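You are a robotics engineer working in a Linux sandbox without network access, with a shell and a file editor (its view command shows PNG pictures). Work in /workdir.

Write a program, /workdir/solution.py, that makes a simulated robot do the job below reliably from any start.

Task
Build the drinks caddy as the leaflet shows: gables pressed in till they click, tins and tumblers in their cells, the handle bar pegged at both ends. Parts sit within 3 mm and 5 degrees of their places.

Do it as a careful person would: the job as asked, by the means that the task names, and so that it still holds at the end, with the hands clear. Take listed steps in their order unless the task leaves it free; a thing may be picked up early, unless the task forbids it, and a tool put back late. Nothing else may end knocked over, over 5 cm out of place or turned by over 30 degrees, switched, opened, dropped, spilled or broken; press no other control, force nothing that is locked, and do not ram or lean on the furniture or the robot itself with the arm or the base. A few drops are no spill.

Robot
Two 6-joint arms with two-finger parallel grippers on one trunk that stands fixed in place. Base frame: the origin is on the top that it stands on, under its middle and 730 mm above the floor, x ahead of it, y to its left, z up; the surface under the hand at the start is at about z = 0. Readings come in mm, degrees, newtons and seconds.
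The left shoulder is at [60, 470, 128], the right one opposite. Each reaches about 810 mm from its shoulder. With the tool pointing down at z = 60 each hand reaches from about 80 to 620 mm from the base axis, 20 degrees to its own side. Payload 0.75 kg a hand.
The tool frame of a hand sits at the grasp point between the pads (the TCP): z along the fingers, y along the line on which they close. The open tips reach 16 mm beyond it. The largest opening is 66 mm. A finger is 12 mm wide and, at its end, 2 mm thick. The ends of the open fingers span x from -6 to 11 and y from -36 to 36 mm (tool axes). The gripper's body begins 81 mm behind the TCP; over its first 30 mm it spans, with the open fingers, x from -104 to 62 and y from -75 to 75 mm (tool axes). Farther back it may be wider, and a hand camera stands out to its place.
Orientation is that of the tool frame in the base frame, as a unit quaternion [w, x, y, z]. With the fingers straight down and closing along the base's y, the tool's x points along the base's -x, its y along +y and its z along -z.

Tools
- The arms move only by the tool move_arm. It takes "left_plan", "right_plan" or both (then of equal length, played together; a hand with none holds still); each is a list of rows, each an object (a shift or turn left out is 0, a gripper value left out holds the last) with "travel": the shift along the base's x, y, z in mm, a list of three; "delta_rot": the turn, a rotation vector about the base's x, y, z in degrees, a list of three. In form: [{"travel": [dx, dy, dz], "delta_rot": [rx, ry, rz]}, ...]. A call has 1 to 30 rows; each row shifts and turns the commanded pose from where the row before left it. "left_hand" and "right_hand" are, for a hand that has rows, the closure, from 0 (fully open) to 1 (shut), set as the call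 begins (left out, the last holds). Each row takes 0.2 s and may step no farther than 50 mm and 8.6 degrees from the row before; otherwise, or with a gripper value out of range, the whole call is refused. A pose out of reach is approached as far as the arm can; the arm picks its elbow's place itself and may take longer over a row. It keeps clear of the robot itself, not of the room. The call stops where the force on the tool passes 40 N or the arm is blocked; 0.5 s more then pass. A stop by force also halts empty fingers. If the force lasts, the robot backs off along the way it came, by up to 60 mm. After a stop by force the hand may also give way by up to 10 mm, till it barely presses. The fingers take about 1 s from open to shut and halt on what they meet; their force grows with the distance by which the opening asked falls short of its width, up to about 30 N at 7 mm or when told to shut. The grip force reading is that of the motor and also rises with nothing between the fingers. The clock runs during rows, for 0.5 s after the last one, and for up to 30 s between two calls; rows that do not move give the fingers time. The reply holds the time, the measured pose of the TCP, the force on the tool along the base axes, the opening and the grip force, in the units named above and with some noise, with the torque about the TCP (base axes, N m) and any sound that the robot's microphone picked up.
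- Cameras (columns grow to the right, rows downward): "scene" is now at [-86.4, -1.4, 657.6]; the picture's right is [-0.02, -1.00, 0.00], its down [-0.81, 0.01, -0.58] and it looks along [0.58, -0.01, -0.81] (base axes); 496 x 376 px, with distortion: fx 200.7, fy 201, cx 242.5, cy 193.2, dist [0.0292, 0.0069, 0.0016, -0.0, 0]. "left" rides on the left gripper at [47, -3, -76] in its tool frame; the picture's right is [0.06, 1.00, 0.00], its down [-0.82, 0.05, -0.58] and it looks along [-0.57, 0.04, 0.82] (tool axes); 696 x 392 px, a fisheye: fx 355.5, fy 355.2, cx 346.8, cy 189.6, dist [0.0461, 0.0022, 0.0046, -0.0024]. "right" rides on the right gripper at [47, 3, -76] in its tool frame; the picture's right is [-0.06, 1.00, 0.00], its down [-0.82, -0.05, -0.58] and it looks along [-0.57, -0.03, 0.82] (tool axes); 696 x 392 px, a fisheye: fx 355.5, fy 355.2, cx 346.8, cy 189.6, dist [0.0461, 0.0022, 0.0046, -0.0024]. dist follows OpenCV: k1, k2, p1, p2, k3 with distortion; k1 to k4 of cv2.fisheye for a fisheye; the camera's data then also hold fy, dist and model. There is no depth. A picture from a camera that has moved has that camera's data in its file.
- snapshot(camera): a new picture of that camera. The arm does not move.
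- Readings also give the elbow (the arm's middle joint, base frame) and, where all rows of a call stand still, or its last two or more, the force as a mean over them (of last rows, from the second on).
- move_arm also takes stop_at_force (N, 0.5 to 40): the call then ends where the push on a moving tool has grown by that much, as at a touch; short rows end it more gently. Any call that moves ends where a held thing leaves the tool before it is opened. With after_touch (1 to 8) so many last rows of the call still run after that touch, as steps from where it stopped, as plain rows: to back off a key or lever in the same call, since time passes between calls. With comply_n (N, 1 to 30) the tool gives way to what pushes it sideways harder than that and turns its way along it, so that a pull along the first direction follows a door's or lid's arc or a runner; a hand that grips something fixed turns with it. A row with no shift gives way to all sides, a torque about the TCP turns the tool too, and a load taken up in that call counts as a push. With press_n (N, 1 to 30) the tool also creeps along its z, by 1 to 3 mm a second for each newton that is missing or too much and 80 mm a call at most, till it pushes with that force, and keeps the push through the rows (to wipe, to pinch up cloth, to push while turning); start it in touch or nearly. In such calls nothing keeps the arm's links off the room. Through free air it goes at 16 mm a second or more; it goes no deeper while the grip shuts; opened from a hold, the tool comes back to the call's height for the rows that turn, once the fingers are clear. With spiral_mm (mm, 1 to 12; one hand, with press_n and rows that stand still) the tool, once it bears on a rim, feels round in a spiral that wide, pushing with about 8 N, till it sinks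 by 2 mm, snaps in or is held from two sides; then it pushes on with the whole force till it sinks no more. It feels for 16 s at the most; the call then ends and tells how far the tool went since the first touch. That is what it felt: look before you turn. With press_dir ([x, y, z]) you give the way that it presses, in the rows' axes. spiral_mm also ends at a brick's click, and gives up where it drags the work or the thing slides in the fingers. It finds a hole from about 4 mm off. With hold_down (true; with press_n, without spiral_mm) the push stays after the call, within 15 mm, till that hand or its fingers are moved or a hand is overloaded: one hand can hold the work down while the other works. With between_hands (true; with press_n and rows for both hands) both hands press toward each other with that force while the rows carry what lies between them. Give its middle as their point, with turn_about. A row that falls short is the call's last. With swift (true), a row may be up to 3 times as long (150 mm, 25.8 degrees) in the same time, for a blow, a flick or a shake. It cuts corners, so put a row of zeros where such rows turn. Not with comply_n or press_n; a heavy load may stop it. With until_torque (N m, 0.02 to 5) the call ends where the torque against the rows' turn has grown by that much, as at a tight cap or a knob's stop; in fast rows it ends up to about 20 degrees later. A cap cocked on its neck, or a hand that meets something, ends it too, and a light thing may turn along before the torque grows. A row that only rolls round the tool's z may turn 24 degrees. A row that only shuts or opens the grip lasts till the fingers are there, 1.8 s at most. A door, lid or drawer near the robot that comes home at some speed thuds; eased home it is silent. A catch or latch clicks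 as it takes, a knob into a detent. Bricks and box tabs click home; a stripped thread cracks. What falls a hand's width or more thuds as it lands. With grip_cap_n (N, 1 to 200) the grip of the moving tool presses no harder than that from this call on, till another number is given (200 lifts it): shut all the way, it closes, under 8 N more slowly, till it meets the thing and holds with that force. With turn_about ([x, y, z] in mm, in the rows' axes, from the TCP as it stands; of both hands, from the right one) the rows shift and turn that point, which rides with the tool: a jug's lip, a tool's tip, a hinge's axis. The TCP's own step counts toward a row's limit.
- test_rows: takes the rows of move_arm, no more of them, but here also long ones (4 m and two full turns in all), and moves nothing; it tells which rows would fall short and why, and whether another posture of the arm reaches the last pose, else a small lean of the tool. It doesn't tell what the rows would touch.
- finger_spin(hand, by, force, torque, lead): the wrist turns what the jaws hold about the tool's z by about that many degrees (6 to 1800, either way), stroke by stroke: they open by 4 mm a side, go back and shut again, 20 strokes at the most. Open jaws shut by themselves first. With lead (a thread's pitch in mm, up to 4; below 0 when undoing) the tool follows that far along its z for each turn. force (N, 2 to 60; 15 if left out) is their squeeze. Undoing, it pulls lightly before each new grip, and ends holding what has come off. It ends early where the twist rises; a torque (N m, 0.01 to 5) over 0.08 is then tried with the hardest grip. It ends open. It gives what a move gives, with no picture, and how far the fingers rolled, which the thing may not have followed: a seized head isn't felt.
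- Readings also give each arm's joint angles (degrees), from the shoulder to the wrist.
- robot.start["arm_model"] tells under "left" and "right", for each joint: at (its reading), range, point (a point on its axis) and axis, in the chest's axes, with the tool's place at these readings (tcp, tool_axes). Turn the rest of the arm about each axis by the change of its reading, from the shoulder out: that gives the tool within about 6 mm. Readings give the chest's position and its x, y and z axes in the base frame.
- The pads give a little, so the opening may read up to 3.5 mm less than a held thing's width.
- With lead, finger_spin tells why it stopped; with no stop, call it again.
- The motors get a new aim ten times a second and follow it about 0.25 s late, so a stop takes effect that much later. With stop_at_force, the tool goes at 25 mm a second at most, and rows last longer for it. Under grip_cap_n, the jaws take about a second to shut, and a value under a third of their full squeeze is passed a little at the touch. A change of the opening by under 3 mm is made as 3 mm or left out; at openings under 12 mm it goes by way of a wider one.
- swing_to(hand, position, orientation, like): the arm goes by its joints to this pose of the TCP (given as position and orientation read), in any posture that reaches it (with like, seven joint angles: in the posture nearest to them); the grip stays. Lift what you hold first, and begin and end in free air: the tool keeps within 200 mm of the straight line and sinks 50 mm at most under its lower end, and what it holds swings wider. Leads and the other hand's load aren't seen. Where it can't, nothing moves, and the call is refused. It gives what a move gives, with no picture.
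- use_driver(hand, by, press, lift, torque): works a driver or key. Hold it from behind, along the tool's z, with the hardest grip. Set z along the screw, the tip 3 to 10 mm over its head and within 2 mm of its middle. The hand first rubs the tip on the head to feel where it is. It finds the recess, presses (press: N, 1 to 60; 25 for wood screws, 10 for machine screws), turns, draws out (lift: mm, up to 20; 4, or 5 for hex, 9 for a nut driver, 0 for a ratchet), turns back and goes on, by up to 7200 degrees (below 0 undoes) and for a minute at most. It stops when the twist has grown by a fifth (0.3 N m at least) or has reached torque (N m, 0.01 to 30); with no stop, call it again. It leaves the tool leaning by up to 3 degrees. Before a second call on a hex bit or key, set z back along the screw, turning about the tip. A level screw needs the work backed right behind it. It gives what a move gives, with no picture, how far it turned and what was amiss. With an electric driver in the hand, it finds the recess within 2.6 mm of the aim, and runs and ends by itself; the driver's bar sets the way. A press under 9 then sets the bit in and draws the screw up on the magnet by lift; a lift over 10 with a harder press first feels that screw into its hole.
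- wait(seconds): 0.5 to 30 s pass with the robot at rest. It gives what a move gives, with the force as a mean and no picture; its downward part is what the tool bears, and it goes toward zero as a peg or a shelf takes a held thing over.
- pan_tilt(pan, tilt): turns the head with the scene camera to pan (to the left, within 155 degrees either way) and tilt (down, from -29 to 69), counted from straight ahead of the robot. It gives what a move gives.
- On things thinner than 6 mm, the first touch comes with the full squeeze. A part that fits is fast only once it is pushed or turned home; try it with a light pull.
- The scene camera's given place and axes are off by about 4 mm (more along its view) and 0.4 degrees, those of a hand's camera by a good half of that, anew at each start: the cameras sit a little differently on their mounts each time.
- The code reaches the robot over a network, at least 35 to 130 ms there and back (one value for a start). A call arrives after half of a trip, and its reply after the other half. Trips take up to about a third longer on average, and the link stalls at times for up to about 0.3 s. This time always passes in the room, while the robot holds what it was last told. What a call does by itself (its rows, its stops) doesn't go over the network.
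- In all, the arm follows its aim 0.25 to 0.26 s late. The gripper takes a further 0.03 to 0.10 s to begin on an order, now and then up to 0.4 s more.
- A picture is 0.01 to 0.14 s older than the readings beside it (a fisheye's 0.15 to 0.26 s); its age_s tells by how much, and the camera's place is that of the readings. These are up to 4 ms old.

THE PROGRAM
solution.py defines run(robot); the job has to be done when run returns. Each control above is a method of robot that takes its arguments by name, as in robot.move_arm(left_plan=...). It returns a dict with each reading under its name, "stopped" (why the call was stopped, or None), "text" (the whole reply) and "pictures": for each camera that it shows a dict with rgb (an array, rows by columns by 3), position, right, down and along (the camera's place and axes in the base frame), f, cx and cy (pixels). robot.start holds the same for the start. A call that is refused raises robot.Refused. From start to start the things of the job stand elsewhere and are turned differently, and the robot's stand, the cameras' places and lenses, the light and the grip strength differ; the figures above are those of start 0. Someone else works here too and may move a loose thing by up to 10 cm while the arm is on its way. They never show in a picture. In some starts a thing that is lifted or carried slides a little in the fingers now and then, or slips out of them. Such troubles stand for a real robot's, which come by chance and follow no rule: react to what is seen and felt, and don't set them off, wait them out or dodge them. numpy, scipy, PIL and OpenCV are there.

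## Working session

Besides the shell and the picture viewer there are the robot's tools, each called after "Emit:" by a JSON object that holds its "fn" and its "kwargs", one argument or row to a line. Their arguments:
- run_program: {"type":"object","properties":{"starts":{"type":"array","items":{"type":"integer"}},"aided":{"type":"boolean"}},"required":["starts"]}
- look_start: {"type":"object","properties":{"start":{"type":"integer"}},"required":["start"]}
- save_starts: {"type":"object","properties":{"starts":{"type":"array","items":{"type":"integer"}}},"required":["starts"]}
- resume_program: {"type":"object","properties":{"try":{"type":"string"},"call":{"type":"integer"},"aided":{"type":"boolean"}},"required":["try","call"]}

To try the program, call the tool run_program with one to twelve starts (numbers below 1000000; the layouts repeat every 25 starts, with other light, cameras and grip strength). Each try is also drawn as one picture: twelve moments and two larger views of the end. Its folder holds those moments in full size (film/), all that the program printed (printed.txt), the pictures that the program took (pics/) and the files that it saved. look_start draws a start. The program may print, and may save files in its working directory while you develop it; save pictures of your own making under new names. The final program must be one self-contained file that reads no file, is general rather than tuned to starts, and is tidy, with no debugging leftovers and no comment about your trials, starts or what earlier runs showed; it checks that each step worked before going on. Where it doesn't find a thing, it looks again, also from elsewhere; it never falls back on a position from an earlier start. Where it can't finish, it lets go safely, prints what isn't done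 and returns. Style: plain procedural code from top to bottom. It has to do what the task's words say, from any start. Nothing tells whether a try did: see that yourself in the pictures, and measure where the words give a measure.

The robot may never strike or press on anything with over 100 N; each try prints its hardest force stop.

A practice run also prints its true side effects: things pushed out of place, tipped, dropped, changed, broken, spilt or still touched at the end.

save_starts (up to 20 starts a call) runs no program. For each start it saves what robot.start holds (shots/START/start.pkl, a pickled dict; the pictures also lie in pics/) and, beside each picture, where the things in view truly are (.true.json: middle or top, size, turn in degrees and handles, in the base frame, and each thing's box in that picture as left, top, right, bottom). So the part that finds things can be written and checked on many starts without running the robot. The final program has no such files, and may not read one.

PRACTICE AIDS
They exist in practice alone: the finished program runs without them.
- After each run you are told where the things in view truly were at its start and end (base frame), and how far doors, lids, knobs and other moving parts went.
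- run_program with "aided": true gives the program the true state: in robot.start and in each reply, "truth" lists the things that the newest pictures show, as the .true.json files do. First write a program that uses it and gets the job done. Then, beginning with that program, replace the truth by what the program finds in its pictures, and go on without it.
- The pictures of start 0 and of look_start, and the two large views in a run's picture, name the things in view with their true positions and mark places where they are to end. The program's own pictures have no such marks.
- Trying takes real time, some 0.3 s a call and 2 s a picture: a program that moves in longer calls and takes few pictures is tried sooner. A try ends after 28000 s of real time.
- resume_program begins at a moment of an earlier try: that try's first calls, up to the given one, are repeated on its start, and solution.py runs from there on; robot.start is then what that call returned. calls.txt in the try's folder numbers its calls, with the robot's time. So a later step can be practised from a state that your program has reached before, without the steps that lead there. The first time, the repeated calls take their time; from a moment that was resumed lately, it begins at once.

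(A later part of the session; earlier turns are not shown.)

View /workdir/v/t10.png

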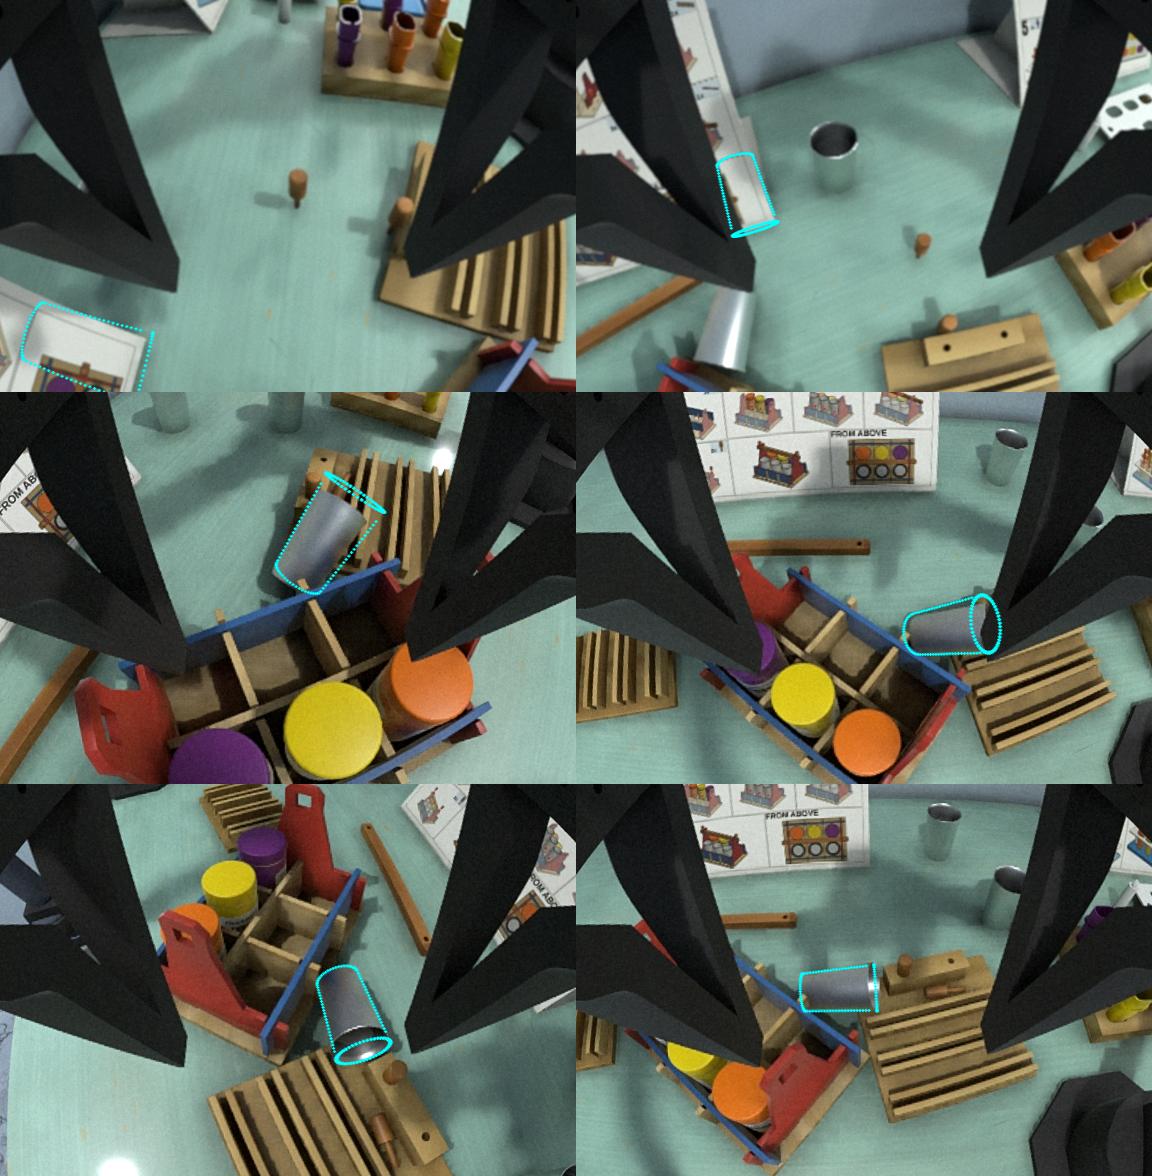

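```bash
cd /workdir && wc -l src/*.py && ls runs | tail -8 && cp -r src bak/src_ctx16_start && cat src/h_measuring.py
```

```text
   169 src/a_base.py
   168 src/b_shapes.py
   413 src/c_vision.py
   378 src/d_motion.py
   188 src/e_looking.py
   113 src/f_finding.py
   489 src/g_planning.py
   432 src/h_measuring.py
   315 src/i_handling.py
   213 src/k_job.py
  2878 total
054_start191
054_start192
054_start193
054_start194
054_start195
054_start196
054_start197
054_start198


# ---------------------------------------------------------------- measuring with the hand cameras

PLAY = {"divider": [0.3, 0.3, 0.3, 1.2, 0.2, 0.2], "gable": [0.3, 0.3, 0.3, 1, 0.2, 0.2],
        "middle rail": [0.3, 0.3, 0.3, 0.5, 0.2, 0.1], "side rail": [0.3, 0.3, 0.3, 0.5, 0.2, 0.1],
        "bar": [0.7, 0.3, 0.3, 1, 0.1, 0.1], "peg": [0.5, 0.5, 1, 1, 1, 0]}
CAN_PLAY, RACK_PLAY = [1, 1, 0.3, 0.2, 0.2, 0], [3, 0.5, 0.3, 1.5, 0.2, 0.4]
SEEN, FOUND = 0.25, 0.35


def group_freedoms(job, base, doubt):
    """How a thing on the table, and each part that it carries, may be off. The parts start from their seats."""
    group = group_of(job, base)
    put_group(job, base, base.T)
    swing = 1.5 * math.degrees(doubt / norm(base.shape.high - base.shape.low))
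    rise, tilt = max(1, 0.3 * doubt), 2 if base.kind == "peg" else max(0.2, 0.04 * doubt)
    if abs(wrap(lean(base.T), 90)) > 8:
        rise, tilt = doubt, swing
    middle = pose(apply(base.T, (base.shape.low + base.shape.high) / 2))
    whole = freedom([doubt, doubt, rise, tilt, tilt, swing * (lean(base.T) > 8 or base.kind not in CANS)], group, frame=middle)
    return [whole] + [freedom(PLAY.get(part.kind, CAN_PLAY) if part.done else RACK_PLAY, [part]) for part in group[1:]]


def reaches_for(views, T, doubt):
    """How many pixels to either side of its expected place an edge is looked for, round by round."""
    grain = min(norm(T[:3, 3] - view.T[:3, 3]) / view.focus[0] for view in views)
    return int(min(30, max(6, 2.5 * doubt / grain))), 4, 3


def refine(job, base, views, doubt, tries=0):
    """Fits a thing and what it carries to pictures. The second picture's camera may be off against the first."""
    views = [Record(**dict(vars(view), screens=[Record(**vars(screen)) for screen in view.screens])) for view in views]
    freedoms = group_freedoms(job, base, doubt)
    freedoms += [freedom([2, 2, 2, 0.4, 0.4, 0.4], views=[view], frame=base.T) for view in views[1:]]
    return fit_widely(views, group_of(job, base), placed_bodies(job), freedoms, reaches_for(views, base.T, doubt), tries)


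def note_seat(part):
    part.seat = inverse(part.base.T) @ part.T


def confirm(job, part, views, doubt):
    """Fits a thing to pictures, and looks round there unless it fits firmly. If it is not where it was, the step ends."""
    def worth(result):
        return support(result, *group) + result.firmness

    base, before, fallen = part.base or part, part.T, part.kind in CANS and lean(part.T) > 45
    group, result = group_of(job, base), refine(job, base, views, doubt, tries=10)
    if base.kind in STANDING and not fallen and (result.firmness < FIRM or support(result, *group) < FOUND):
        base.last_seen = base.T
        found = find_standing(job, base, views[:1], before[:3, 3] - 220, before[:3, 3] + 220)
        if found and worth(found := refine(job, base, views, 3, tries=10)) > worth(result) + 0.05:
            result = found
        for body, T in zip(group, result.poses):
            body.T = T
    for lost in (base, part):
        if support(result, *group_of(job, lost)) < (SEEN if fallen else FOUND):
            distrust(job, lost)
            raise Trouble(f"the {lost.kind} is gone from its place")
    if part.base:
        note_seat(part)
    if norm(gap(before, part.T)[:3]) > 15:
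        raise Trouble(f"the {part.kind} is not where it was")


def check_caddy(job):
    """Makes sure with the head camera that the caddy stands about as it did."""
    before = job.floor.T
    result = refine(job, job.floor, [look(job, "scene")], 4)
    put_group(job, job.floor, before)
    if support(result, *group_of(job, job.floor)) < 0.45:
        lose(job, job.floor)
        raise Trouble("the caddy is not where it was")


def goal(job, part, seat):
    """Where a part is to end. A peg goes where the bar's hole is."""
    T, bar = job.floor.T @ seat, parts_of(job, "bar")[0]
    if part.kind != "peg":
        return T
    planned = apply(job.floor.T, [np.sign(seat[0, 3]) * HOLE_SPOT, 0, HOLE_HEIGHT])
    return shifted(T, min(apply(bar.T, [[-HOLE_SPOT, 0, 0], [HOLE_SPOT, 0, 0]]) - planned, key=norm))


def is_seated(job, part, seat):
    """Whether a part is in a seat. A can has to be well within the limit so long as it is easy to set it anew."""
    off, most = inverse(goal(job, part, seat)) @ part.T, 2.5
    askew = 0 if HANDLING[part.kind].round else abs(wrap(heading(off[:3, 0]), 180))
    if part.kind in CANS:
        most = 3.0 if parts_of(job, "bar")[0].done else min(2.6, 1.7 + 0.3 * part.retakes)
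    return norm(off[:3, 3] * [1, 1, 0.6]) < most and max(lean(off), askew) < 4.5


def offset(job, part, seat):
    """How far a part is short of its seat, and how far its leading end is off to the side."""
    way = HANDLING[part.kind].way
    T = inverse(goal(job, part, seat)) @ part.T
    end = -way * (-part.shape.corners @ way).max()
    off = apply(T, end) - end
    return off @ way, norm(off - (off @ way) * way)


def entered_seat(job, part):
    """The open seat, turned as a part is, through whose last opening that part has got; None if there is none."""
    rules = HANDLING[part.kind]
    for seat in open_seats(job, part.kind) if job.floor.T is not None else ():
        seat = min(seat @ rules.turns, key=lambda T: norm(gap(job.floor.T @ T, part.T)[3:]))
        short, aside = offset(job, part, seat)
        if abs(short) < rules.gates[-1] - 3 and aside < 8 and norm(gap(job.floor.T @ seat, part.T)[3:]) < 15:
            return seat
    return None


def shows_in_seat(job, part, views):
    """Measures a part that stands loose in the caddy; tells whether the pictures show it about there."""
    freedoms = [freedom(2.5 * np.array(PLAY.get(part.kind, CAN_PLAY)), [part])]
    freedoms += [freedom([1, 1, 1, 0.3, 0.3, 0.3], views=[view], frame=job.floor.T) for view in views[1:]]
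    result = fit_widely(views, group_of(job, job.floor), placed_bodies(job), freedoms, reaches_for(views, part.T, 3), 3)
    return support(result, part) > (0.5 if part.kind == "peg" else SEEN)


def check_seats(job, parts, views):
    """Checks that parts are in their seats, with a closer look where there is doubt. Any other is to be set in again."""
    def measure(parts, views):
        confirm(job, job.floor, views, 3)
        if parts_of(job, "bar")[0].done:
            measure_bar(job, views)
        return {id(part): shows_in_seat(job, part, views) for part in parts}

    shown = measure(parts, views)
    for part in [part for part in parts if not (shown[id(part)] and is_seated(job, part, part.seat))]:
        put_group(job, job.floor, job.floor.T)
        top = apply(part.T, (part.shape.high[2] - 15) * UP)
        if not measure([part], look_twice(job, top, (200, 250), part))[id(part)]:
            lose(job, part)
        elif not is_seated(job, part, part.seat):
            part.base, part.done, part.retakes = None, False, part.retakes + 1
    for part in parts:
        if not part.done:
            raise Trouble(f"the {part.kind} is off its place")


def hidden_share(eye, points, bodies):
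    distances = np.linalg.norm(points - eye, axis=1)
    return (cast(bodies, eye, unit(points - eye))[0] < distances - 2).mean()


def telling_viewpoints(job, arm, part, places, choices, cost, avoided=(), screens=()):
    """Free viewpoints that are cheap and from which little is hidden of a part at some places, the best first."""
    points = np.vstack([apply(T, part.shape.marks[::1 + len(part.shape.marks) // 50]) for T in places])
    others = [body for body in placed_bodies(job) if body is not part] + list(screens)
    free = itertools.islice(free_viewpoints(job, arm, choices, cost, avoided), 40)
    return sorted(free, key=lambda choice: cost(choice) + 60 * hidden_share((choice.T @ arm.camera)[:3, 3], points, others))


def inspect(job, arm, part, near):
    """A slanting picture of a part, from a viewpoint near a posture of an arm or else from the other hand."""
    def cost(choice):
        slant = 0.7 if HANDLING[part.kind].round else abs(rz(choice.azimuth)[:, 0] @ part.T[:3, 1])
        steep = 15 * (abs(choice.dip - 57) > 10)
        return 0.3 * np.abs(choice.q - near).max() + 0.1 * choice.distance + 40 * abs(slant - 0.7) + steep

    def look_with(looker):
        choices = viewpoints(job, looker, apply(part.T, part.shape.marks).mean(0), (35, 50, 65, 80), (210, 250, 300))
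        return look_from(job, looker, telling_viewpoints(job, looker, part, [part.T], choices, cost))

    other = job.arms[OTHER[arm.hand]]
    try:
        return look_with(arm)
    except NoWay:
        if other.holds:
            raise
    near = other.q
    return look_with(other)


def watch(job, arm, seat):
    """A picture from the other hand, brought to where it sees the held part's way in from the side and is clear of the arm."""
    def cost(choice):
        across = abs(rz(choice.azimuth)[:, 0] @ tool(arm)[:3, 1])
        return 0.05 * effort(watcher, choice.q) + 0.15 * choice.distance + 50 * (1 - across) + 0.5 * abs(choice.dip - 35)

    watcher, part, rules = job.arms[OTHER[arm.hand]], arm.holds, HANDLING[arm.holds.kind]
    choices = viewpoints(job, watcher, apply(seat, rules.gates[-1] * rules.way), (20, 35, 50), (180, 220, 270, 330),
                         range(0, 360, 15))
    path = postures(arm, place_poses(part.kind, seat, arm.grip[None])[0, 0])
    avoided = [body for q in [(arm.q + path[0]) / 2, *path] for body in arm_bodies(arm, q)]
    try:
        choices = telling_viewpoints(job, watcher, part, [seat @ rules.arrival, seat], choices, cost, avoided, arm_bodies(arm, path[0]))
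        return look_from(job, watcher, choices, travel)
    except NoWay:
        park(job, watcher)
        return look(job, watcher.hand)


def slip_freedom(arm, doubt):
    """How a held part may have slid between the pads; a small one turns more easily."""
    ease = np.clip(150 / norm(arm.holds.shape.high - arm.holds.shape.low), 1, 3)
    return freedom([doubt, 0.3, doubt, 0.7 * ease, doubt * ease, 0.7], [arm.holds], frame=tool(arm) @ pose(PAD))


def measure_bar(job, views):
    """Measures how the bar lies in the gables' holes."""
    bar = parts_of(job, "bar")[0]
    fit_widely(views, [bar], placed_bodies(job), [freedom([2.5, 0.3, 0.3, 1, 0.1, 0.1], [bar])], (8, 4, 3), 6)
    bar.seat = shifted(bar.seat, gap(bar.seat, inverse(job.floor.T) @ bar.T)[:3] * [1, 0, 0])


def find_in_fingers(job, arm, views, least):
    """Where the held part shows best, with at least some support, however it has slid or swung; None if nowhere."""
    part, pad, found = arm.holds, tool(arm) @ pose(PAD), [(least, None)]
    before, held = part.T, pose(-PAD) @ inverse(arm.grip)
    for angle in sorted(range(-84, 85, 12), key=abs):
        part.T = pad @ pose(R=ry(angle)) @ held
        result = fit_widely(views, [part], placed_bodies(job), [slip_freedom(arm, 7)], (24, 6, 4, 3), 1 if angle else 20)
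        found.append((support(result, part) - 0.1 * bool(angle), part.T))
        if result.firmness > FIRM:
            break
    part.T = before
    return max(found, key=lambda item: item[0])[1]


def check_swing(job, arm, view):
    """Makes sure, with a picture from the hand that holds it, that a part has not swung far round."""
    part, before = arm.holds, arm.holds.T
    shown = support(fit_widely([view], [part], placed_bodies(job), [slip_freedom(arm, 4)], (16, 4, 3), 2), part)
    part.T = before
    if shown < SEEN and (T := find_in_fingers(job, arm, [view], 0.55)) is not None:
        part.T, arm.grip = T, inverse(T) @ tool(arm)
        raise Trouble(f"the {part.kind} has slid in the fingers")


def measure_hold(job, arm, doubt):
    """Measures the caddy and the held part against the hand that holds it, with both hand cameras."""
    part, group, views = arm.holds, group_of(job, job.floor), [look(job, arm.hand), look(job, OTHER[arm.hand])]
    caddy, before = job.floor.T, part.T
    freedoms = [slip_freedom(arm, doubt), freedom([3, 3, 3, 0.5, 0.5, 0.5], views=views[1:], frame=caddy)]
    freedoms += group_freedoms(job, job.floor, doubt)
    result = fit_widely(views, group + [part], placed_bodies(job), freedoms, (int(4 + 3 * doubt), 4, 3))
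    if support(result, *group) < FOUND:
        part.T = before
        put_group(job, job.floor, caddy)
        raise Trouble("the caddy does not show where it should")
    shown = support(result, part)
    doubtful = shown < (SEEN if entered_seat(job, part) is not None else 0.55 if part.kind == "peg" else FOUND)
    if doubtful and (better := find_in_fingers(job, arm, views, max(SEEN, shown + 0.1))) is not None:
        part.T = better
    elif shown < SEEN:
        part.T = before
        raise Trouble(f"the {part.kind} does not show in the fingers")
    arm.grip = inverse(part.T) @ tool(arm)
    if part.kind == "peg":
        measure_bar(job, views)
    if norm(gap(before, part.T)[3:]) > 10:
        raise Trouble(f"the {part.kind} has turned in the fingers")


def measure_offer(job, giver, doubt):
    """Measures a held part against the hand that is to take it over."""
    part, views = giver.holds, [look(job, OTHER[giver.hand]), look(job, giver.hand)]
    freedoms = [slip_freedom(giver, doubt), freedom([2, 2, 2, 0.5, 0.5, 0.5], [part], views[1:], tool(giver))]
    result = fit_widely(views, [part], placed_bodies(job), freedoms, (int(8 + 4 * doubt), 4, 3))
    giver.grip = inverse(part.T) @ tool(giver)
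    return result


# ---------------------------------------------------------------- searching with the hand cameras

SEARCH_PATTERN = [np.zeros(3)] + [rz(angle)[:, 0] * radius for radius, angles in (
    (130, (0, 120, 240, 60, 180, 300)), (250, range(0, 360, 30))) for angle in angles]


def rest_poses(part):
    """The ways in which a part comes to rest on the table; a peg also rests in its rack."""
    turns = [np.eye(3), rx(86.7 if part.kind == "tumbler" else 90)] + [rx(180)] * (part.kind == "peg")
    poses = [pose(-(part.shape.corners @ R[2]).min() * UP, R) for R in turns]
    return poses + ([shifted(poses[0], 14 * UP), shifted(poses[1], 10 * UP)] if part.kind == "peg" else [])


def known_bodies(job):
    """The things whose places are known, and a hull round the leaflet, whose pictures could be taken for parts."""
    cells = np.argwhere(job.heights > 0)
    foot = np.c_[cells * CELL + CORNER, np.zeros(len(cells))]
    labels = ndimage.label(job.heights > 0)[0][job.heights > 0] * (foot[:, 0] > 450) * (np.abs(foot[:, 1]) < 400)
    leaflet = labels == 1 + np.argmax(np.bincount(labels, minlength=2)[1:])
    if leaflet.sum() < 100:
        return placed_bodies(job)
    corners = np.vstack([foot[leaflet], (foot + job.heights[job.heights > 0, None] * UP)[leaflet]])
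    return placed_bodies(job) + [new_body("leaflet", np.eye(4), make_shape("dark", [corners], 0))]


def patches(job, view, part):
    """Spots on the table where a picture shows a patch that may be the part, and that nothing known explains."""
    image = colour_map(view, part.shape.colour, expected_sight(view, known_bodies(job)))
    mask = ndimage.binary_opening(image > 0.1, iterations=1 + 2 * view.fisheye)
    _, _, stats, middles = cv2.connectedComponentsWithStats(np.uint8(mask))
    rays = rays_through(view, middles)
    distances = (25 - view.T[2, 3]) / np.minimum(rays[:, 2], -0.2)
    spots = view.T[:3, 3] + rays * distances[:, None]
    sizes = stats[:, cv2.CC_STAT_AREA] * (distances / view.focus[0]) ** 2 / np.sort(part.shape.high - part.shape.low)[1:].prod()
    on_table = (spots[:, 0] > 0) & (spots[:, :2] @ WALL_WAYS.T < job.walls).all(1) & (rays[:, 2] < -0.3)
    return list(spots[1:][(on_table & (sizes > 0.08) & (sizes < 2))[1:]])


def look_down(job, spot, distances, part=None, away_from=None):
    """A picture of a spot from above, in which a part there shows; if another is given, from well apart from that one."""
    free = [arm for arm in job.arms.values() if not arm.holds]
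    arm = job.arms[away_from.camera] if away_from else min(free, key=lambda arm: norm(spot - SHOULDER[arm.hand]))

    def cost(choice):
        apart = norm((choice.T @ arm.camera)[:3, 3] - away_from.T[:3, 3]) if away_from else 160
        return 0.1 * effort(arm, choice.q) + 0.3 * abs(apart - 160) + 0.5 * abs(choice.dip - (50 if part else 70))

    choices = viewpoints(job, arm, spot, (45, 58, 70, 85), distances)
    return look_from(job, arm, telling_viewpoints(job, arm, part, [part.T], choices, cost) if part
                     else free_viewpoints(job, arm, choices, cost))


def look_twice(job, spot, distances, part=None):
    first = look_down(job, spot, distances, part)
    return [first, look_down(job, spot, distances + (distances[-1] + 50,), part, first)]


def measure_rack(job, views):
    """Measures the rack of the rails and pegs anew, if the pictures show it."""
    rack, before = job.racks[1], job.racks[1].T
    if support(refine(job, rack, views, 4), *group_of(job, rack)) < SEEN:
        put_group(job, rack, before)


def sunk_share(job, part):
    """How much of a part's core would lie in the table or in other things, and how deep their edges would cut into it.

    What sticks out below a standing part may be in a hole."""
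    core, others = part.shape.marks[part.shape.marks[:, 2] > (0 if lean(part.T) < 12 else -np.inf)], fixed_obstacles(job, [part])
    points = apply(part.T, (core + core.mean(0)) / 2)
    depths = [depth_in(body.shape, apply(inverse(body.T), points)) for body in others]
    edges = np.vstack([apply(inverse(part.T) @ body.T, body.shape.marks) for body in others])
    cut = -depth_in(part.shape, edges).min(initial=-8) - 8
    return (np.min(depths + [above_ground(job, points)], axis=0) < -2).mean() + cut / 25


def lid_signs(tin, T, view):
    """How much a picture speaks for a tin's lid being where a pose has it: by its painted top and the bare ring under it."""
    def paint(points):
        return hue_of(sample(view.rgb, project(view, apply(T, points)))) @ usual / (usual @ usual)

    eye, usual = apply(inverse(T), view.T[:3, 3]), np.array(HUES[tin.shape.colour])
    side = [[rz(heading(eye) + angle) @ [26.5, 0, z] for angle in range(-40, 41, 5)] for z in np.arange(65, 80, 0.5)]
    band = np.median(paint(np.array(side)), axis=1)
    ring = (np.minimum(band[:-10], band[10:]) - band[5:-5]).max()
    return ring + max(0, unit(eye - 88 * UP)[2]) * (np.median(paint(round_piece((15, 88)))) - 0.4)


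def lid_first(tin, views):
    """The pose of a tin, turned end for end if the pictures show its lid at the other end."""
    return max((tin.T, tin.T @ pose(92 * UP, rx(180))), key=lambda T: sum(lid_signs(tin, T, view) for view in views))


def stands_out(job, tumbler, view):
    """By how much a picture looks more like steel where a tumbler would show than round it; its outline tells little."""
    middle = apply(tumbler.T, 42 * UP)
    rays = unit(middle + np.random.default_rng(7).uniform(-55, 55, (1500, 3)) - view.T[:3, 3])
    pixels, met = project(view, view.T[:3, 3] + rays), cast([tumbler] + view.screens + fixed_obstacles(job, [tumbler]), view.T[:3, 3], rays)[1]
    steel, shown = likeness(sample(view.rgb, pixels), "steel"), in_picture(view, pixels, 2)
    inside, outside = shown & (met == 0), shown & ((met < 0) | (met > len(view.screens)))
    return steel[inside].sum() / (inside.sum() + 30) - steel[outside].sum() / (outside.sum() + 30)


def try_pose(job, part, views, T, doubt):
    """Fits a part to pictures, beginning at a pose; returns how well it shows there, less some doubt, and the pose."""
    part.T = T
    refine(job, part, views, 4, tries=3)
    result = refine(job, part, views, 2)
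    if part.kind in LIDS:
        part.T = lid_first(part, views)
    doubt += sunk_share(job, part) + 0.1 * misses_near(job, part.kind, part.T) + (part.kind in CANS) * lean(part.T) / 1200
    if part.kind == "tumbler":
        doubt += 0.45 - 1.4 * np.mean([stands_out(job, part, view) for view in views])
    return Record(score=support(result, part) + 0.3 * result.firmness - doubt, T=part.T)


def find_in_views(job, part, views, spot):
    """Looks for a part in pictures of a spot: lying anyhow, where it was before, or in a seat. Tells whether it is there."""
    radius = 25 + norm(part.shape.high - part.shape.low) / 2
    low, high = [*(spot[:2] - radius), 0], [*(spot[:2] + radius), 20 + radius]
    seats = open_seats(job, part.kind) if next_kind(job) == part.kind else []
    guesses = [part.came_from, part.last_seen] + [goal(job, part, seat) for seat in seats]
    if part.kind == "peg" and job.racks[1].T is not None:
        measure_rack(job, views)
        guesses += [job.racks[1].T @ pose([x, 50, 40]) for x in (-30, 30)]
    known, middle = known_bodies(job), pose((part.shape.low + part.shape.high) / 2)
    guesses = [T for T in guesses if T is not None and norm(T[:2, 3] - spot[:2]) < radius]
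    guesses += [T @ rest for rest in rest_poses(part) for T, _ in hunt(views, [new_body(part.kind, rest)], low, high, known)]
    part.base = None
    found = [Record(score=0)] + [try_pose(job, part, views, T, 0) for T in guesses]
    found += [try_pose(job, part, views, T, 0.08) for T in hunt_fallen(views, part.shape, low, high, known, 4)]
    for _ in range(2 * (part.kind in PLATES + RAILS)):
        if 0.2 < (best := max(found, key=lambda item: item.score)).score < 0.9:
            found += [try_pose(job, part, views, best.T @ middle @ pose(R=R) @ inverse(middle), 0.08)
                      for R in (np.eye(3), rx(180), ry(180), rz(180))]
    best = max(found, key=lambda item: item.score)
    part.T = best.T if best.score > 0.5 else None
    return part.T is not None


def look_closely(job, part, spot):
    """Looks for a part in two close pictures of a spot; tells whether it is there."""
    with contextlib.suppress(NoWay):
        views = look_twice(job, spot * [1, 1, 0] + 25 * UP, (210, 260) if part.kind == "peg" else (280, 330))
        return find_in_views(job, part, views, spot)
    return False


def search(job, parts, middle, looks, views=()):
    """Looks round a spot, ever farther out, and closely at each patch that may be one of some like parts."""
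    def pictures():
        yield from views
        for step in SEARCH_PATTERN[:looks]:
            with contextlib.suppress(NoWay):
                yield look_down(job, (middle + step) * [1, 1, 0] + 20 * UP, (300, 360))

    missing, checked = [part for part in parts if part.T is None], []
    for view in pictures() if missing else ():
        for spot in sorted(patches(job, view, missing[0]), key=lambda spot: norm(spot - middle))[:4]:
            if all(norm(spot - other) > 25 for other in checked) and norm(spot - middle) < 150 + 15 * looks:
                checked.append(spot)
                if look_closely(job, missing[0], spot):
                    checked[-1] = missing.pop(0).T[:3, 3]
            if not missing:
                return
```

```bash
cd /workdir && cat src/k_job.py && cat dev/tumb.py && cat /tmp/t10.py
```

```text
# ---------------------------------------------------------------- the job

MOST_TROUBLES = 12


def new_job(robot):
    job = Record(robot=robot, arms={hand: new_arm(hand, robot.start) for hand in HANDS}, bodies=[], margin=30.0,
                 gains={camera: [] for camera in HANDS + ("scene",)}, head_error=np.eye(4), stand=None, clicked=False,
                 calibration=np.zeros(39), seats=dict(SEATS), failed_picks=[], empty_spots=[],
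                 heights=np.zeros((110, 180)), walls=np.array([700.0, 570, 900]))

    def add(kind, base=None, seat=None):
        job.bodies.append(Record(kind=kind, shape=SHAPES[kind], T=None, base=base, seat=seat, done=False,
                                 last_seen=None, came_from=None, retakes=0))
        return job.bodies[-1]

    job.floor = add("floor")
    job.racks = [add("plate rack"), add("rail rack")]
    for kind, y in zip(("divider", "divider", "gable", "gable"), PLATE_SLOTS):
        add(kind, job.racks[0], pose([0, y, 21]))
    for kind, y in zip(("middle rail", "side rail", "side rail"), RAIL_SLOTS):
        add(kind, job.racks[1], pose([0, y, 10]))
    for kind in ("bar", "orange tin", "lemon tin", "berry tin", "tumbler", "tumbler", "tumbler", "peg", "peg"):
        add(kind)
    return job


def get_bearings(job):
    """Finds the parts with the head camera, maps the room and calibrates the arms."""
    job.head_error = np.eye(4)
    for body in job.bodies:
        body.T = None
    views = survey(job)
    if any(body.T is None for body in [job.floor] + job.racks):
        raise Trouble("the caddy's floor or a rack of its parts is not to be seen")
    map_room(job, views)
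    calibrate(job)


def prepare(job):
    for tries_left in (3, 2, 1, 0):
        try:
            get_bearings(job)
            break
        except Trouble as trouble:
            if not tries_left:
                raise
            print(f"Trying again: {trouble}.")
    job.margin = 15
    search(job, parts_of(job, "peg"), peg_block(job), 4)


def peg_block(job):
    rack = job.racks[1]
    return apply(rack.last_seen if rack.T is None else rack.T, [0, 50, 0])


def find_part(job, part):
    """Looks for a part where it was last, then with the head camera, then all round."""
    if part.last_seen is None:
        middle = peg_block(job) if part.kind == "peg" else job.floor.T[:3, 3]
    else:
        middle = apply(part.last_seen, (part.shape.low + part.shape.high) / 2)
        if look_closely(job, part, middle):
            return
    if part.kind == "peg":
        search(job, [part], middle, 4)
        search(job, [part], peg_block(job), 4)
    search(job, [part], middle, len(SEARCH_PATTERN), [] if part.kind == "peg" else survey(job))


def tick_off(job, part, seat):
    part.done, part.base, part.seat = True, job.floor, seat


def find_missing(job, kind):
    """Looks for the caddy if it is lost, and for a part of a kind if it is lost or no other is at hand."""
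    if job.floor.T is None or any(part.T is None and part.base for part in parts_of(job, kind)):
        survey(job)
    if job.floor.T is None:
        raise Trouble("the caddy is not to be seen")
    for part in parts_of(job, kind):
        if part.T is None and not holder(job) and (part.last_seen is not None or not loose_parts(job, kind)):
            find_part(job, part)
            for seat in open_seats(job, kind):
                if part.T is not None and is_seated(job, part, seat) and (kind != "gable" or job.clicked):
                    return tick_off(job, part, seat)
    if not loose_parts(job, kind):
        raise Trouble(f"no {kind} is to be found")


def choose_tin_side(job):
    """The empty caddy is the same both ways round; the tins get the row that is easier to reach."""
    stands = np.array([job.floor.T, job.floor.T @ pose(R=rz(180))])
    if np.argmin(sum(work_costs(job, kind, stands) for kind in CANS)):
        job.seats.update({kind: [pose(-seat[:3, 3]) for seat in job.seats[kind]] for kind in CANS})


def holder(job):
    return next((arm for arm in job.arms.values() if arm.holds), None)


def pick_up(job, kind):
    if kind in CANS and not any(can.done for can in parts_of(job, *CANS)):
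        choose_tin_side(job)
    job.plan = next_transfer(job, kind)
    if kind == "peg" and (job.plan is None or job.plan.cost > 2.5 * HANDOVER_COST or job.failed_picks):
        for peg in [job.plan.part] if job.plan else loose_parts(job, kind):
            if sweeping := plan_sweep(job, peg):
                sweep_out(job, peg, sweeping)
                find_missing(job, kind)
                job.plan = next_transfer(job, kind)
                break
    if job.plan is None:
        job.stand = None
        for part in loose_parts(job, kind):
            (distrust if kind == "peg" else lose)(job, part.base or part)
        raise Trouble(f"no arm can get at the {kind}")
    try:
        take(job, job.plan)
    except Trouble:
        if job.plan.part.T is not None and len(job.failed_picks) % 3 == 2:
            lose(job, job.plan.part.base or job.plan.part)
        raise


def get_ready(job, seat):
    """Has the held part change hands till it is held well for a seat; returns the arm and the seat, suitably turned."""
    if (entered := entered_seat(job, holder(job).holds)) is not None:
        return holder(job), entered
    for _ in range(5):
        arm = holder(job)
        part, place = arm.holds, place_choice(job, arm, arm.holds, seat, arm.grip)
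        present = Record(cost=0, arm=arm, hold=arm.hold, family=None, number=None, grip=arm.grip, giver=None,
                         place=place.cost if arm.hold is HANDLING[part.kind].sets[0] else np.inf)
        chain = [present] if present.place < HANDOVER_COST + 25 else plan_holds(job, part, seat, present)
        if chain is None:
            break
        if len(chain) == 1:
            return arm, seat @ place.turn
        hand_over(job, chain[1])
    job.stand = None
    raise Trouble(f"no arm can take the {part.kind} to its place")


def put_in(job, kind):
    """Puts one more part of a kind into the caddy, beginning with the one in hand if there is one."""
    shifted_since = job.stand is None or norm(gap(job.stand, job.floor.T)) > 25 and not holder(job)
    if shifted_since and group_of(job, job.floor)[1:]:
        move_caddy(job)
    if not holder(job):
        if kind == "bar":
            review(job, *CANS)
        pick_up(job, kind)
    arm, seat = get_ready(job, job.plan.seat)
    part = arm.holds
    set_in(job, arm, seat)
    if kind == "peg":
        slide_bar(job, arm, seat, 0, HOLE_SPOT - (len(open_seats(job, kind)) > 1))
    tick_off(job, part, shifted(seat, gap(seat, inverse(job.floor.T) @ part.T)[:3] * [1, 0, 0]) if kind == "bar" else seat)
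    let_go(job, arm, HANDLING[kind].retreat)
    views = [look(job, hand) for hand in [arm.hand] + [OTHER[arm.hand]] * (kind == "peg")]
    check_seats(job, [part] if kind in (*CANS, "bar", "peg") else [], views)


def review(job, *kinds):
    """Looks into the caddy from two sides and checks the parts of some kinds."""
    check_seats(job, parts_of(job, *kinds), look_twice(job, apply(job.floor.T, 70 * UP), (230, 280)))


def build(job):
    """Puts the parts in, in the leaflet's order. After a trouble it goes on from where things are."""
    troubles = dict.fromkeys([*SEATS, None], 0)
    while True:
        kind = next_kind(job)
        try:
            if kind is None:
                return review(job, *CANS, "peg")
            if holder(job) and troubles[kind] % 4 == 3:
                set_aside(job, holder(job))
            find_missing(job, kind)
            if next_kind(job) == kind and loose_parts(job, kind):
                put_in(job, kind)
        except (Trouble, job.robot.Refused) as trouble:
            troubles[kind] += 1
            if troubles[kind] > MOST_TROUBLES:
                raise
            print(f"Trying again: {trouble}.")


def leave(job):
    """Lays down what the hands hold and takes them away."""
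    for arm in job.arms.values():
        with contextlib.suppress(Trouble, job.robot.Refused):
            if arm.holds:
                set_aside(job, arm)
    for arm in job.arms.values():
        with contextlib.suppress(Trouble, job.robot.Refused):
            park(job, arm)


def run(robot):
    job = new_job(robot)
    try:
        prepare(job)
        build(job)
        print("The caddy is built.")
    except (Trouble, robot.Refused) as trouble:
        left = [f"{len(open_seats(job, kind))} x {kind}" for kind in SEATS if open_seats(job, kind)]
        print(f"Giving up: {trouble}. Not done: {', '.join(left) or 'the last check'}.")
    leave(job)
import sys,glob; sys.path.insert(0,'/workdir/dev')
import ov; from ov import *
_t=ov.try_pose; LOG=[]
def tp(job,part,views,T,d):
    r=_t(job,part,views,T,d); LOG.append((float(round(r.score,2)),[round(float(stands_out(job,part,v)),2) for v in views],apply(r.T,42*UP).round().astype(int).tolist(),round(lean(r.T)))); return r
ov.try_pose=tp
for f in sorted(glob.glob('runs/0[45]*/case_*.pkl')):
    C=pickle.load(open(f,'rb'))
    if C['bodies'][C['part']][0]!='tumbler' or not C['truth']: continue
    known=[apply(b[1],42*UP) for b in C['bodies'] if b[0]=='tumbler' and b[1] is not None]
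    tr=[t for t in C['truth'] if all(norm(k-t[1])>20 for k in known) and norm(C['spot'][:2]-t[1][:2])<110]
    name=f[5:].replace('/case_','/')[:-4]
    if not tr and name[-7:] not in('159/601','159/628','159/636','157/984'): continue
    job,part,views,spot,truth=case(name); LOG.clear()
    r=find_in_views(job,part,views,spot); LOG.sort(key=lambda x:-x[0])
    near=[x for x in LOG if tr and norm(np.array(x[2])-tr[0][1])<12]
    print(name[-8:],[t[1]+[t[3]] for t in tr],'best',LOG[:1],'near',near[:1],flush=True)
import sys; sys.path.insert(0,'/workdir/dev')
import ov; from ov import *
ims=[]
for c in sys.argv[1:]:
    job,part,views,spot,truth=case(c)
    r=find_in_views(job,part,views,spot)
    for v in views:
        im=draw(Record(**dict(vars(v),rgb=v.rgb*1.25)),[part] if r else [],1); ims.append(im[:,60:-60])
sheet(ims,2,'t10')
```

```bash
cd /workdir && grep -n "^def " src/c_vision.py && sed -n '/^def hunt_fallen/,$p' src/c_vision.py && cat dev/ov.py
```

```text
5:def project(view, points):
23:def rays_through(view, pixels):
30:def given_pose(picture):
35:def new_view(camera, picture, T, screens):
42:def in_picture(view, pixels, border=0):
46:def sample(image, pixels):
52:def hue_of(rgb):
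65:def likeness(rgb, colour):
85:def table_gains(view, bodies):
108:def freedom(spread, bodies=(), views=(), frame=None):
114:def among(thing, things):
118:def visible_marks(view, body, scene):
151:def find_edges(marks, reach):
185:def edge_slopes(marks, freedoms):
198:def best_step(slopes, offsets, weights, so_far, reach):
226:def riders(free):
230:def displace(free, errors):
237:def fit(views, bodies, scene, freedoms, reaches, start=np.zeros(6)):
261:def support(result, *bodies):
267:def firmness(result, bodies):
279:def fit_widely(views, bodies, scene, freedoms, reaches, tries=10):
300:def expected_sight(view, bodies, step=3):
311:def colour_map(view, colour, expected):
319:def agreement(view, image, depth, marks, poses, width):
333:def likely_spots(views, images, low, high, random):
340:def evolve(points, seeds, merits, free, count, random):
361:def softened(view, image, spot, blur):
365:def hunt(views, parts, low, high, known=(), count=1):
385:def hunt_fallen(views, shape, low, high, known, count):
406:def apart(poses, scores, distance, lever):
def hunt_fallen(views, shape, low, high, known, count):
    """Poses of any kind, best first, at which a part would cover most of its colour and least of any other."""
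    def merits(poses, blur):
        points = core @ np.swapaxes(poses[:, :3, :3], 1, 2) + poses[:, None, :3, 3]
        total = -np.maximum(0, -points[..., 2].min(1)) / 30 - np.maximum(0, points[..., 2].min(1) - 60) / 100
        for view, image, sight in zip(views, images, sights):
            rays, pixels = points - view.T[:3, 3], project(view, points)
            distances = np.linalg.norm(rays, axis=2)
            shown = sample(softened(view, image, poses[0, :3, 3], blur), pixels) * (distances < sample(sight.depth, pixels) + 8)
            total += (shown * (np.abs(rays @ poses[:, :3, :3]) @ unit(1 / extent)) * 300 ** 2 / distances ** 3).mean(1)
        return total

    random, sights = np.random.default_rng(2), [expected_sight(view, known) for view in views]
    extent = shape.high - shape.low
    core = random.uniform(shape.low, shape.high, (1000, 3))
    core = core[depth_in(shape, core) < 0][:150]
    images = [colour_map(view, shape.colour, sight) for view, sight in zip(views, sights)]
    seeds = likely_spots(views, images, low, high, random)
    return [T for T, _ in evolve(core, seeds, merits, np.ones(6), count, random)] if len(seeds) else []


def apart(poses, scores, distance, lever):
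    """The numbers of the best poses, leaving out those near a better one; a turn counts by the lever."""
    spots = np.hstack([poses[:, :3, 3], lever * poses[:, :3, 0]])
    left, chosen = np.argsort(-scores), []
    while len(left) and len(chosen) < 60:
        chosen.append(left[0])
        left = left[np.linalg.norm(spots[left] - spots[left[0]], axis=1) > distance]
    return chosen
import sys; sys.path.insert(0,'/workdir/dev')
from dbg import *
exec(source())
def draw(view,bodies,scale=2,col=(0,255,255)):
    im=cv2.resize(view.rgb.clip(0,255).astype(np.uint8),None,fx=scale,fy=scale,interpolation=cv2.INTER_CUBIC)
    eye=view.T[:3,3]
    for b in bodies:
        s=b.shape; p=apply(b.T,s.marks); r=unit(p-eye); f1=((s.one@b.T[:3,:3].T)*r).sum(1)<0; f2=((s.two@b.T[:3,:3].T)*r).sum(1)<0
        ok=np.where((s.one*s.two).sum(1)>.9,f1!=f2,f1|f2)
        d=cast(bodies,eye,r)[0]; ok&=d>np.linalg.norm(p-eye,axis=1)-1
        for u in project(view,p[ok]):
            if abs(u).max()<3000: cv2.circle(im,tuple(int(c) for c in np.round(((u+.5)*scale-.5)*16)),14,col,-1,cv2.LINE_AA,4)
    return im[::-1,::-1].copy() if view.fisheye else im
import json
KIND={'caddy floor':'floor','handle bar':'bar','handle peg':'peg','orange powder tin':'orange tin','lemon powder tin':'lemon tin','berry powder tin':'berry tin','steel tumbler':'tumbler'}
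def from_truth(things,racks=True):
    out=[]; seen=set()
    for t in things:
        k=KIND.get(t['name'],t['name']); c=np.array(t['centre'],float)
        if k not in SHAPES or (k,tuple(c)) in seen: continue
        seen.add((k,tuple(c)))
        R=rz(t['yaw']+(90 if k in('divider','gable') else 0)); s=SHAPES[k]
        b=new_body(k,pose(c-R@((s.low+s.high)/2),R)); b.tilt=t['tilt']; out.append(b)
    if racks:
        m=[b for b in out if b.kind=='middle rail']; sr=[b for b in out if b.kind=='side rail']
        if m and sr:
            T=m[0].T.copy(); T[2,3]=0
            if apply(inverse(T),sr[0].T[:3,3])[1]>0: T=T@pose(R=rz(180))
            out.append(new_body('rail rack',T))
        d=sorted([b for b in out if b.kind=='divider'],key=lambda b:b.T[1,3])
        if len(d)==2:
            T=d[0].T.copy(); T[2,3]=0
            if T[1,1]<0: T=T@pose(R=rz(180))
            out.append(new_body('plate rack',T@pose([0,67.5,0])))
    return out
def shot(s):
    S=pickle.load(open(f'/workdir/shots/{s}/start.pkl','rb')); th=[]
    for c in ['scene','left','right']: th+=json.load(open(f'/workdir/shots/{s}/pics/000_{c}.true.json'))['things']
    return S,from_truth(th)
SHOTS=list(range(30))+list(range(50,55))+list(range(75,80))
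def show(view,res,scale=2,gain=1.3):
    im=cv2.resize((view.rgb*gain).clip(0,255).astype(np.uint8),None,fx=scale,fy=scale,interpolation=cv2.INTER_CUBIC)
    for m in res.marks:
        if m.view is view:
            for u,h in zip(project(view,m.points),m.hits):
                cv2.circle(im,tuple(int(c) for c in np.round(((u+.5)*scale-.5)*16)),14,(0,255,255) if h else (255,0,255),-1,cv2.LINE_AA,4)
    return im[::-1,::-1].copy() if view.fisheye else im
CAL={'left':([0.73,-0.07,-0.14,-1.58,0.9,0.03],[-0.39,-1.07,0.51,-0.34,0.1,0.08]),'right':([-0.69,-0.21,0.12,1.51,-0.07,-2.66],[-1.1,0.49,-0.14,-0.3,0.04,0.04])}
def log_views(run,cal=CAL):
    L=load(run); out=[]; tag=''
    for n,k,r in L:
        if n=='note': tag=k.get('tag','')
        if 'left_position' in r: last=r
        if n=='snapshot':
            h=k['camera']; P=r['pictures'][h]; Ts={g:forward(g,read_joints(g,last)+cal[g][0]) for g in HANDS}; scr=[]
            for g in HANDS: scr+=gripper_bodies(Ts[g],last[g+'_grip_width'])[:2 if g==h else 3]
            T=given_pose(P) if h=='scene' else Ts[h]@inverse(forward(h,read_joints(h,last)))@given_pose(P)@twist(np.array(cal[h][1]))
            v=new_view(h,P,T,scr); v.tag=tag; v.tools=Ts; out.append(v)
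    return out
def hook_views(run):
    """views as the program saw them"""
    L=load(run); out=[]
    for i,(n,k,r) in enumerate(L):
        if n=='note' and 'screens' in k:
            h,P=list(L[i-1][2]['pictures'].items())[0]; scr=[]
            for g in HANDS: scr+=arm_bodies(Record(hand=g,q=k['qs'][g],offsets=0,base=k.get('bases',{}).get(g,np.eye(4)),opening=k['op'][g]))[:2 if g==h else 9]
            v=new_view(h,P,k['T'],scr); v.raw=P; v.rgb=v.rgb*(k['gain'] if np.ndim(k['gain']) else 1); v.k=k; v.who=k['who']; v.call=sum(1 for x in L[1:i] if x[0]!='note'); out.append(v)
    return out
def top_view(v,z=0,res=3,xr=(-250,850),yr=(-800,900)):
    x,y=np.meshgrid(np.arange(xr[1],xr[0],-res),np.arange(yr[1],yr[0],-res),indexing='ij'); u=project(v,np.stack([x,y,0*x+z],-1))
    im=(sample(v.rgb,u)*in_picture(v,u)[...,None]).clip(0,255).astype(np.uint8)
    for a in range(-200,xr[1],100): im[int((xr[1]-a)/res),::3]=255
    for a in range(yr[0]//100*100+100,yr[1],100): im[::3 if a else 1,int((yr[1]-a)/res)]=255
    return im
def truth_job(s):
    S,B=shot(s); job=new_job(Record(start=S)); B=list(B)
    for b in job.bodies:
        if b.base is None:
            m=[x for x in B if x.kind==b.kind]
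            if m: b.T=m[0].T; B=[x for x in B if x is not m[0]]
    for b in job.bodies:
        if b.base is not None: b.T=b.base.T@b.seat
    scr=[b for a in job.arms.values() for b in arm_bodies(a)]
    v=new_view('scene',S['pictures']['scene'],given_pose(S['pictures']['scene']),scr+[new_body('post',np.eye(4),POST)]); g=table_gains(v,placed_bodies(job)); v.rgb*=1 if g is None else g
    map_room(job,[v]); job.walls=np.array([750,max(590,job.walls[1]),900]); job.view=v; job.margin=15
    return job
def cp(f):
    j=pickle.load(open('/workdir/runs/'+f+'.pkl','rb'))
    for b in j.bodies: b.shape=SHAPES[b.kind]; vars(b).setdefault('retakes',0)
    return j
_cp=cp
def cp(f):
    import glob
    j=_cp(glob.glob('/workdir/runs/'+f.replace('/','*/')+'.pkl')[0][14:-4])
    for a in j.arms.values():
        if a.holds: a.hold=HANDLING[a.holds.kind].sets[a.hold]
    return j
def why(job,arm,q,points=None):
    points=hand_points(arm.opening,arm.holds,arm.grip) if points is None else points
    r=[(round(clearance(NOWHERE,arm,[q],points,[b]),1),b.kind) for b in obstacles(job,arm)]+[(round(clearance(job,arm,[q],points,[]),1),'room')]
    return sorted(r)[:3]
def case(f):
    import glob
    C=pickle.load(open(glob.glob('/workdir/runs/'+f.replace('/','*/case_')+'.pkl')[0],'rb')); S,_=shot(0); job=new_job(Record(start=S))
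    for b,(k,T,base,seat,done,ls,cf) in zip(job.bodies,C['bodies']): b.T,b.base,b.seat,b.done,b.last_seen,b.came_from=T,job.bodies[base[0]] if base else None,seat,done,ls,cf
    job.heights,job.walls,job.margin=C['heights'],C['walls'],15
    return job,job.bodies[C['part']],[Record(**dict(v,rgb=v['rgb'].astype(np.float32))) for v in C['views']],C['spot'],C['truth']
def crop(v,p,half=90,scale=2,bodies=None,gain=1.2):
    u=project(v,np.array(p,float)); v=Record(**dict(vars(v),rgb=v.rgb*gain)); im=draw(v,bodies or [],scale)
    if v.fisheye: u=np.array(v.rgb.shape[1::-1])-u
    return cv2.getRectSubPix(im,(2*half*scale,2*half*scale),tuple(map(float,u*scale)))
```

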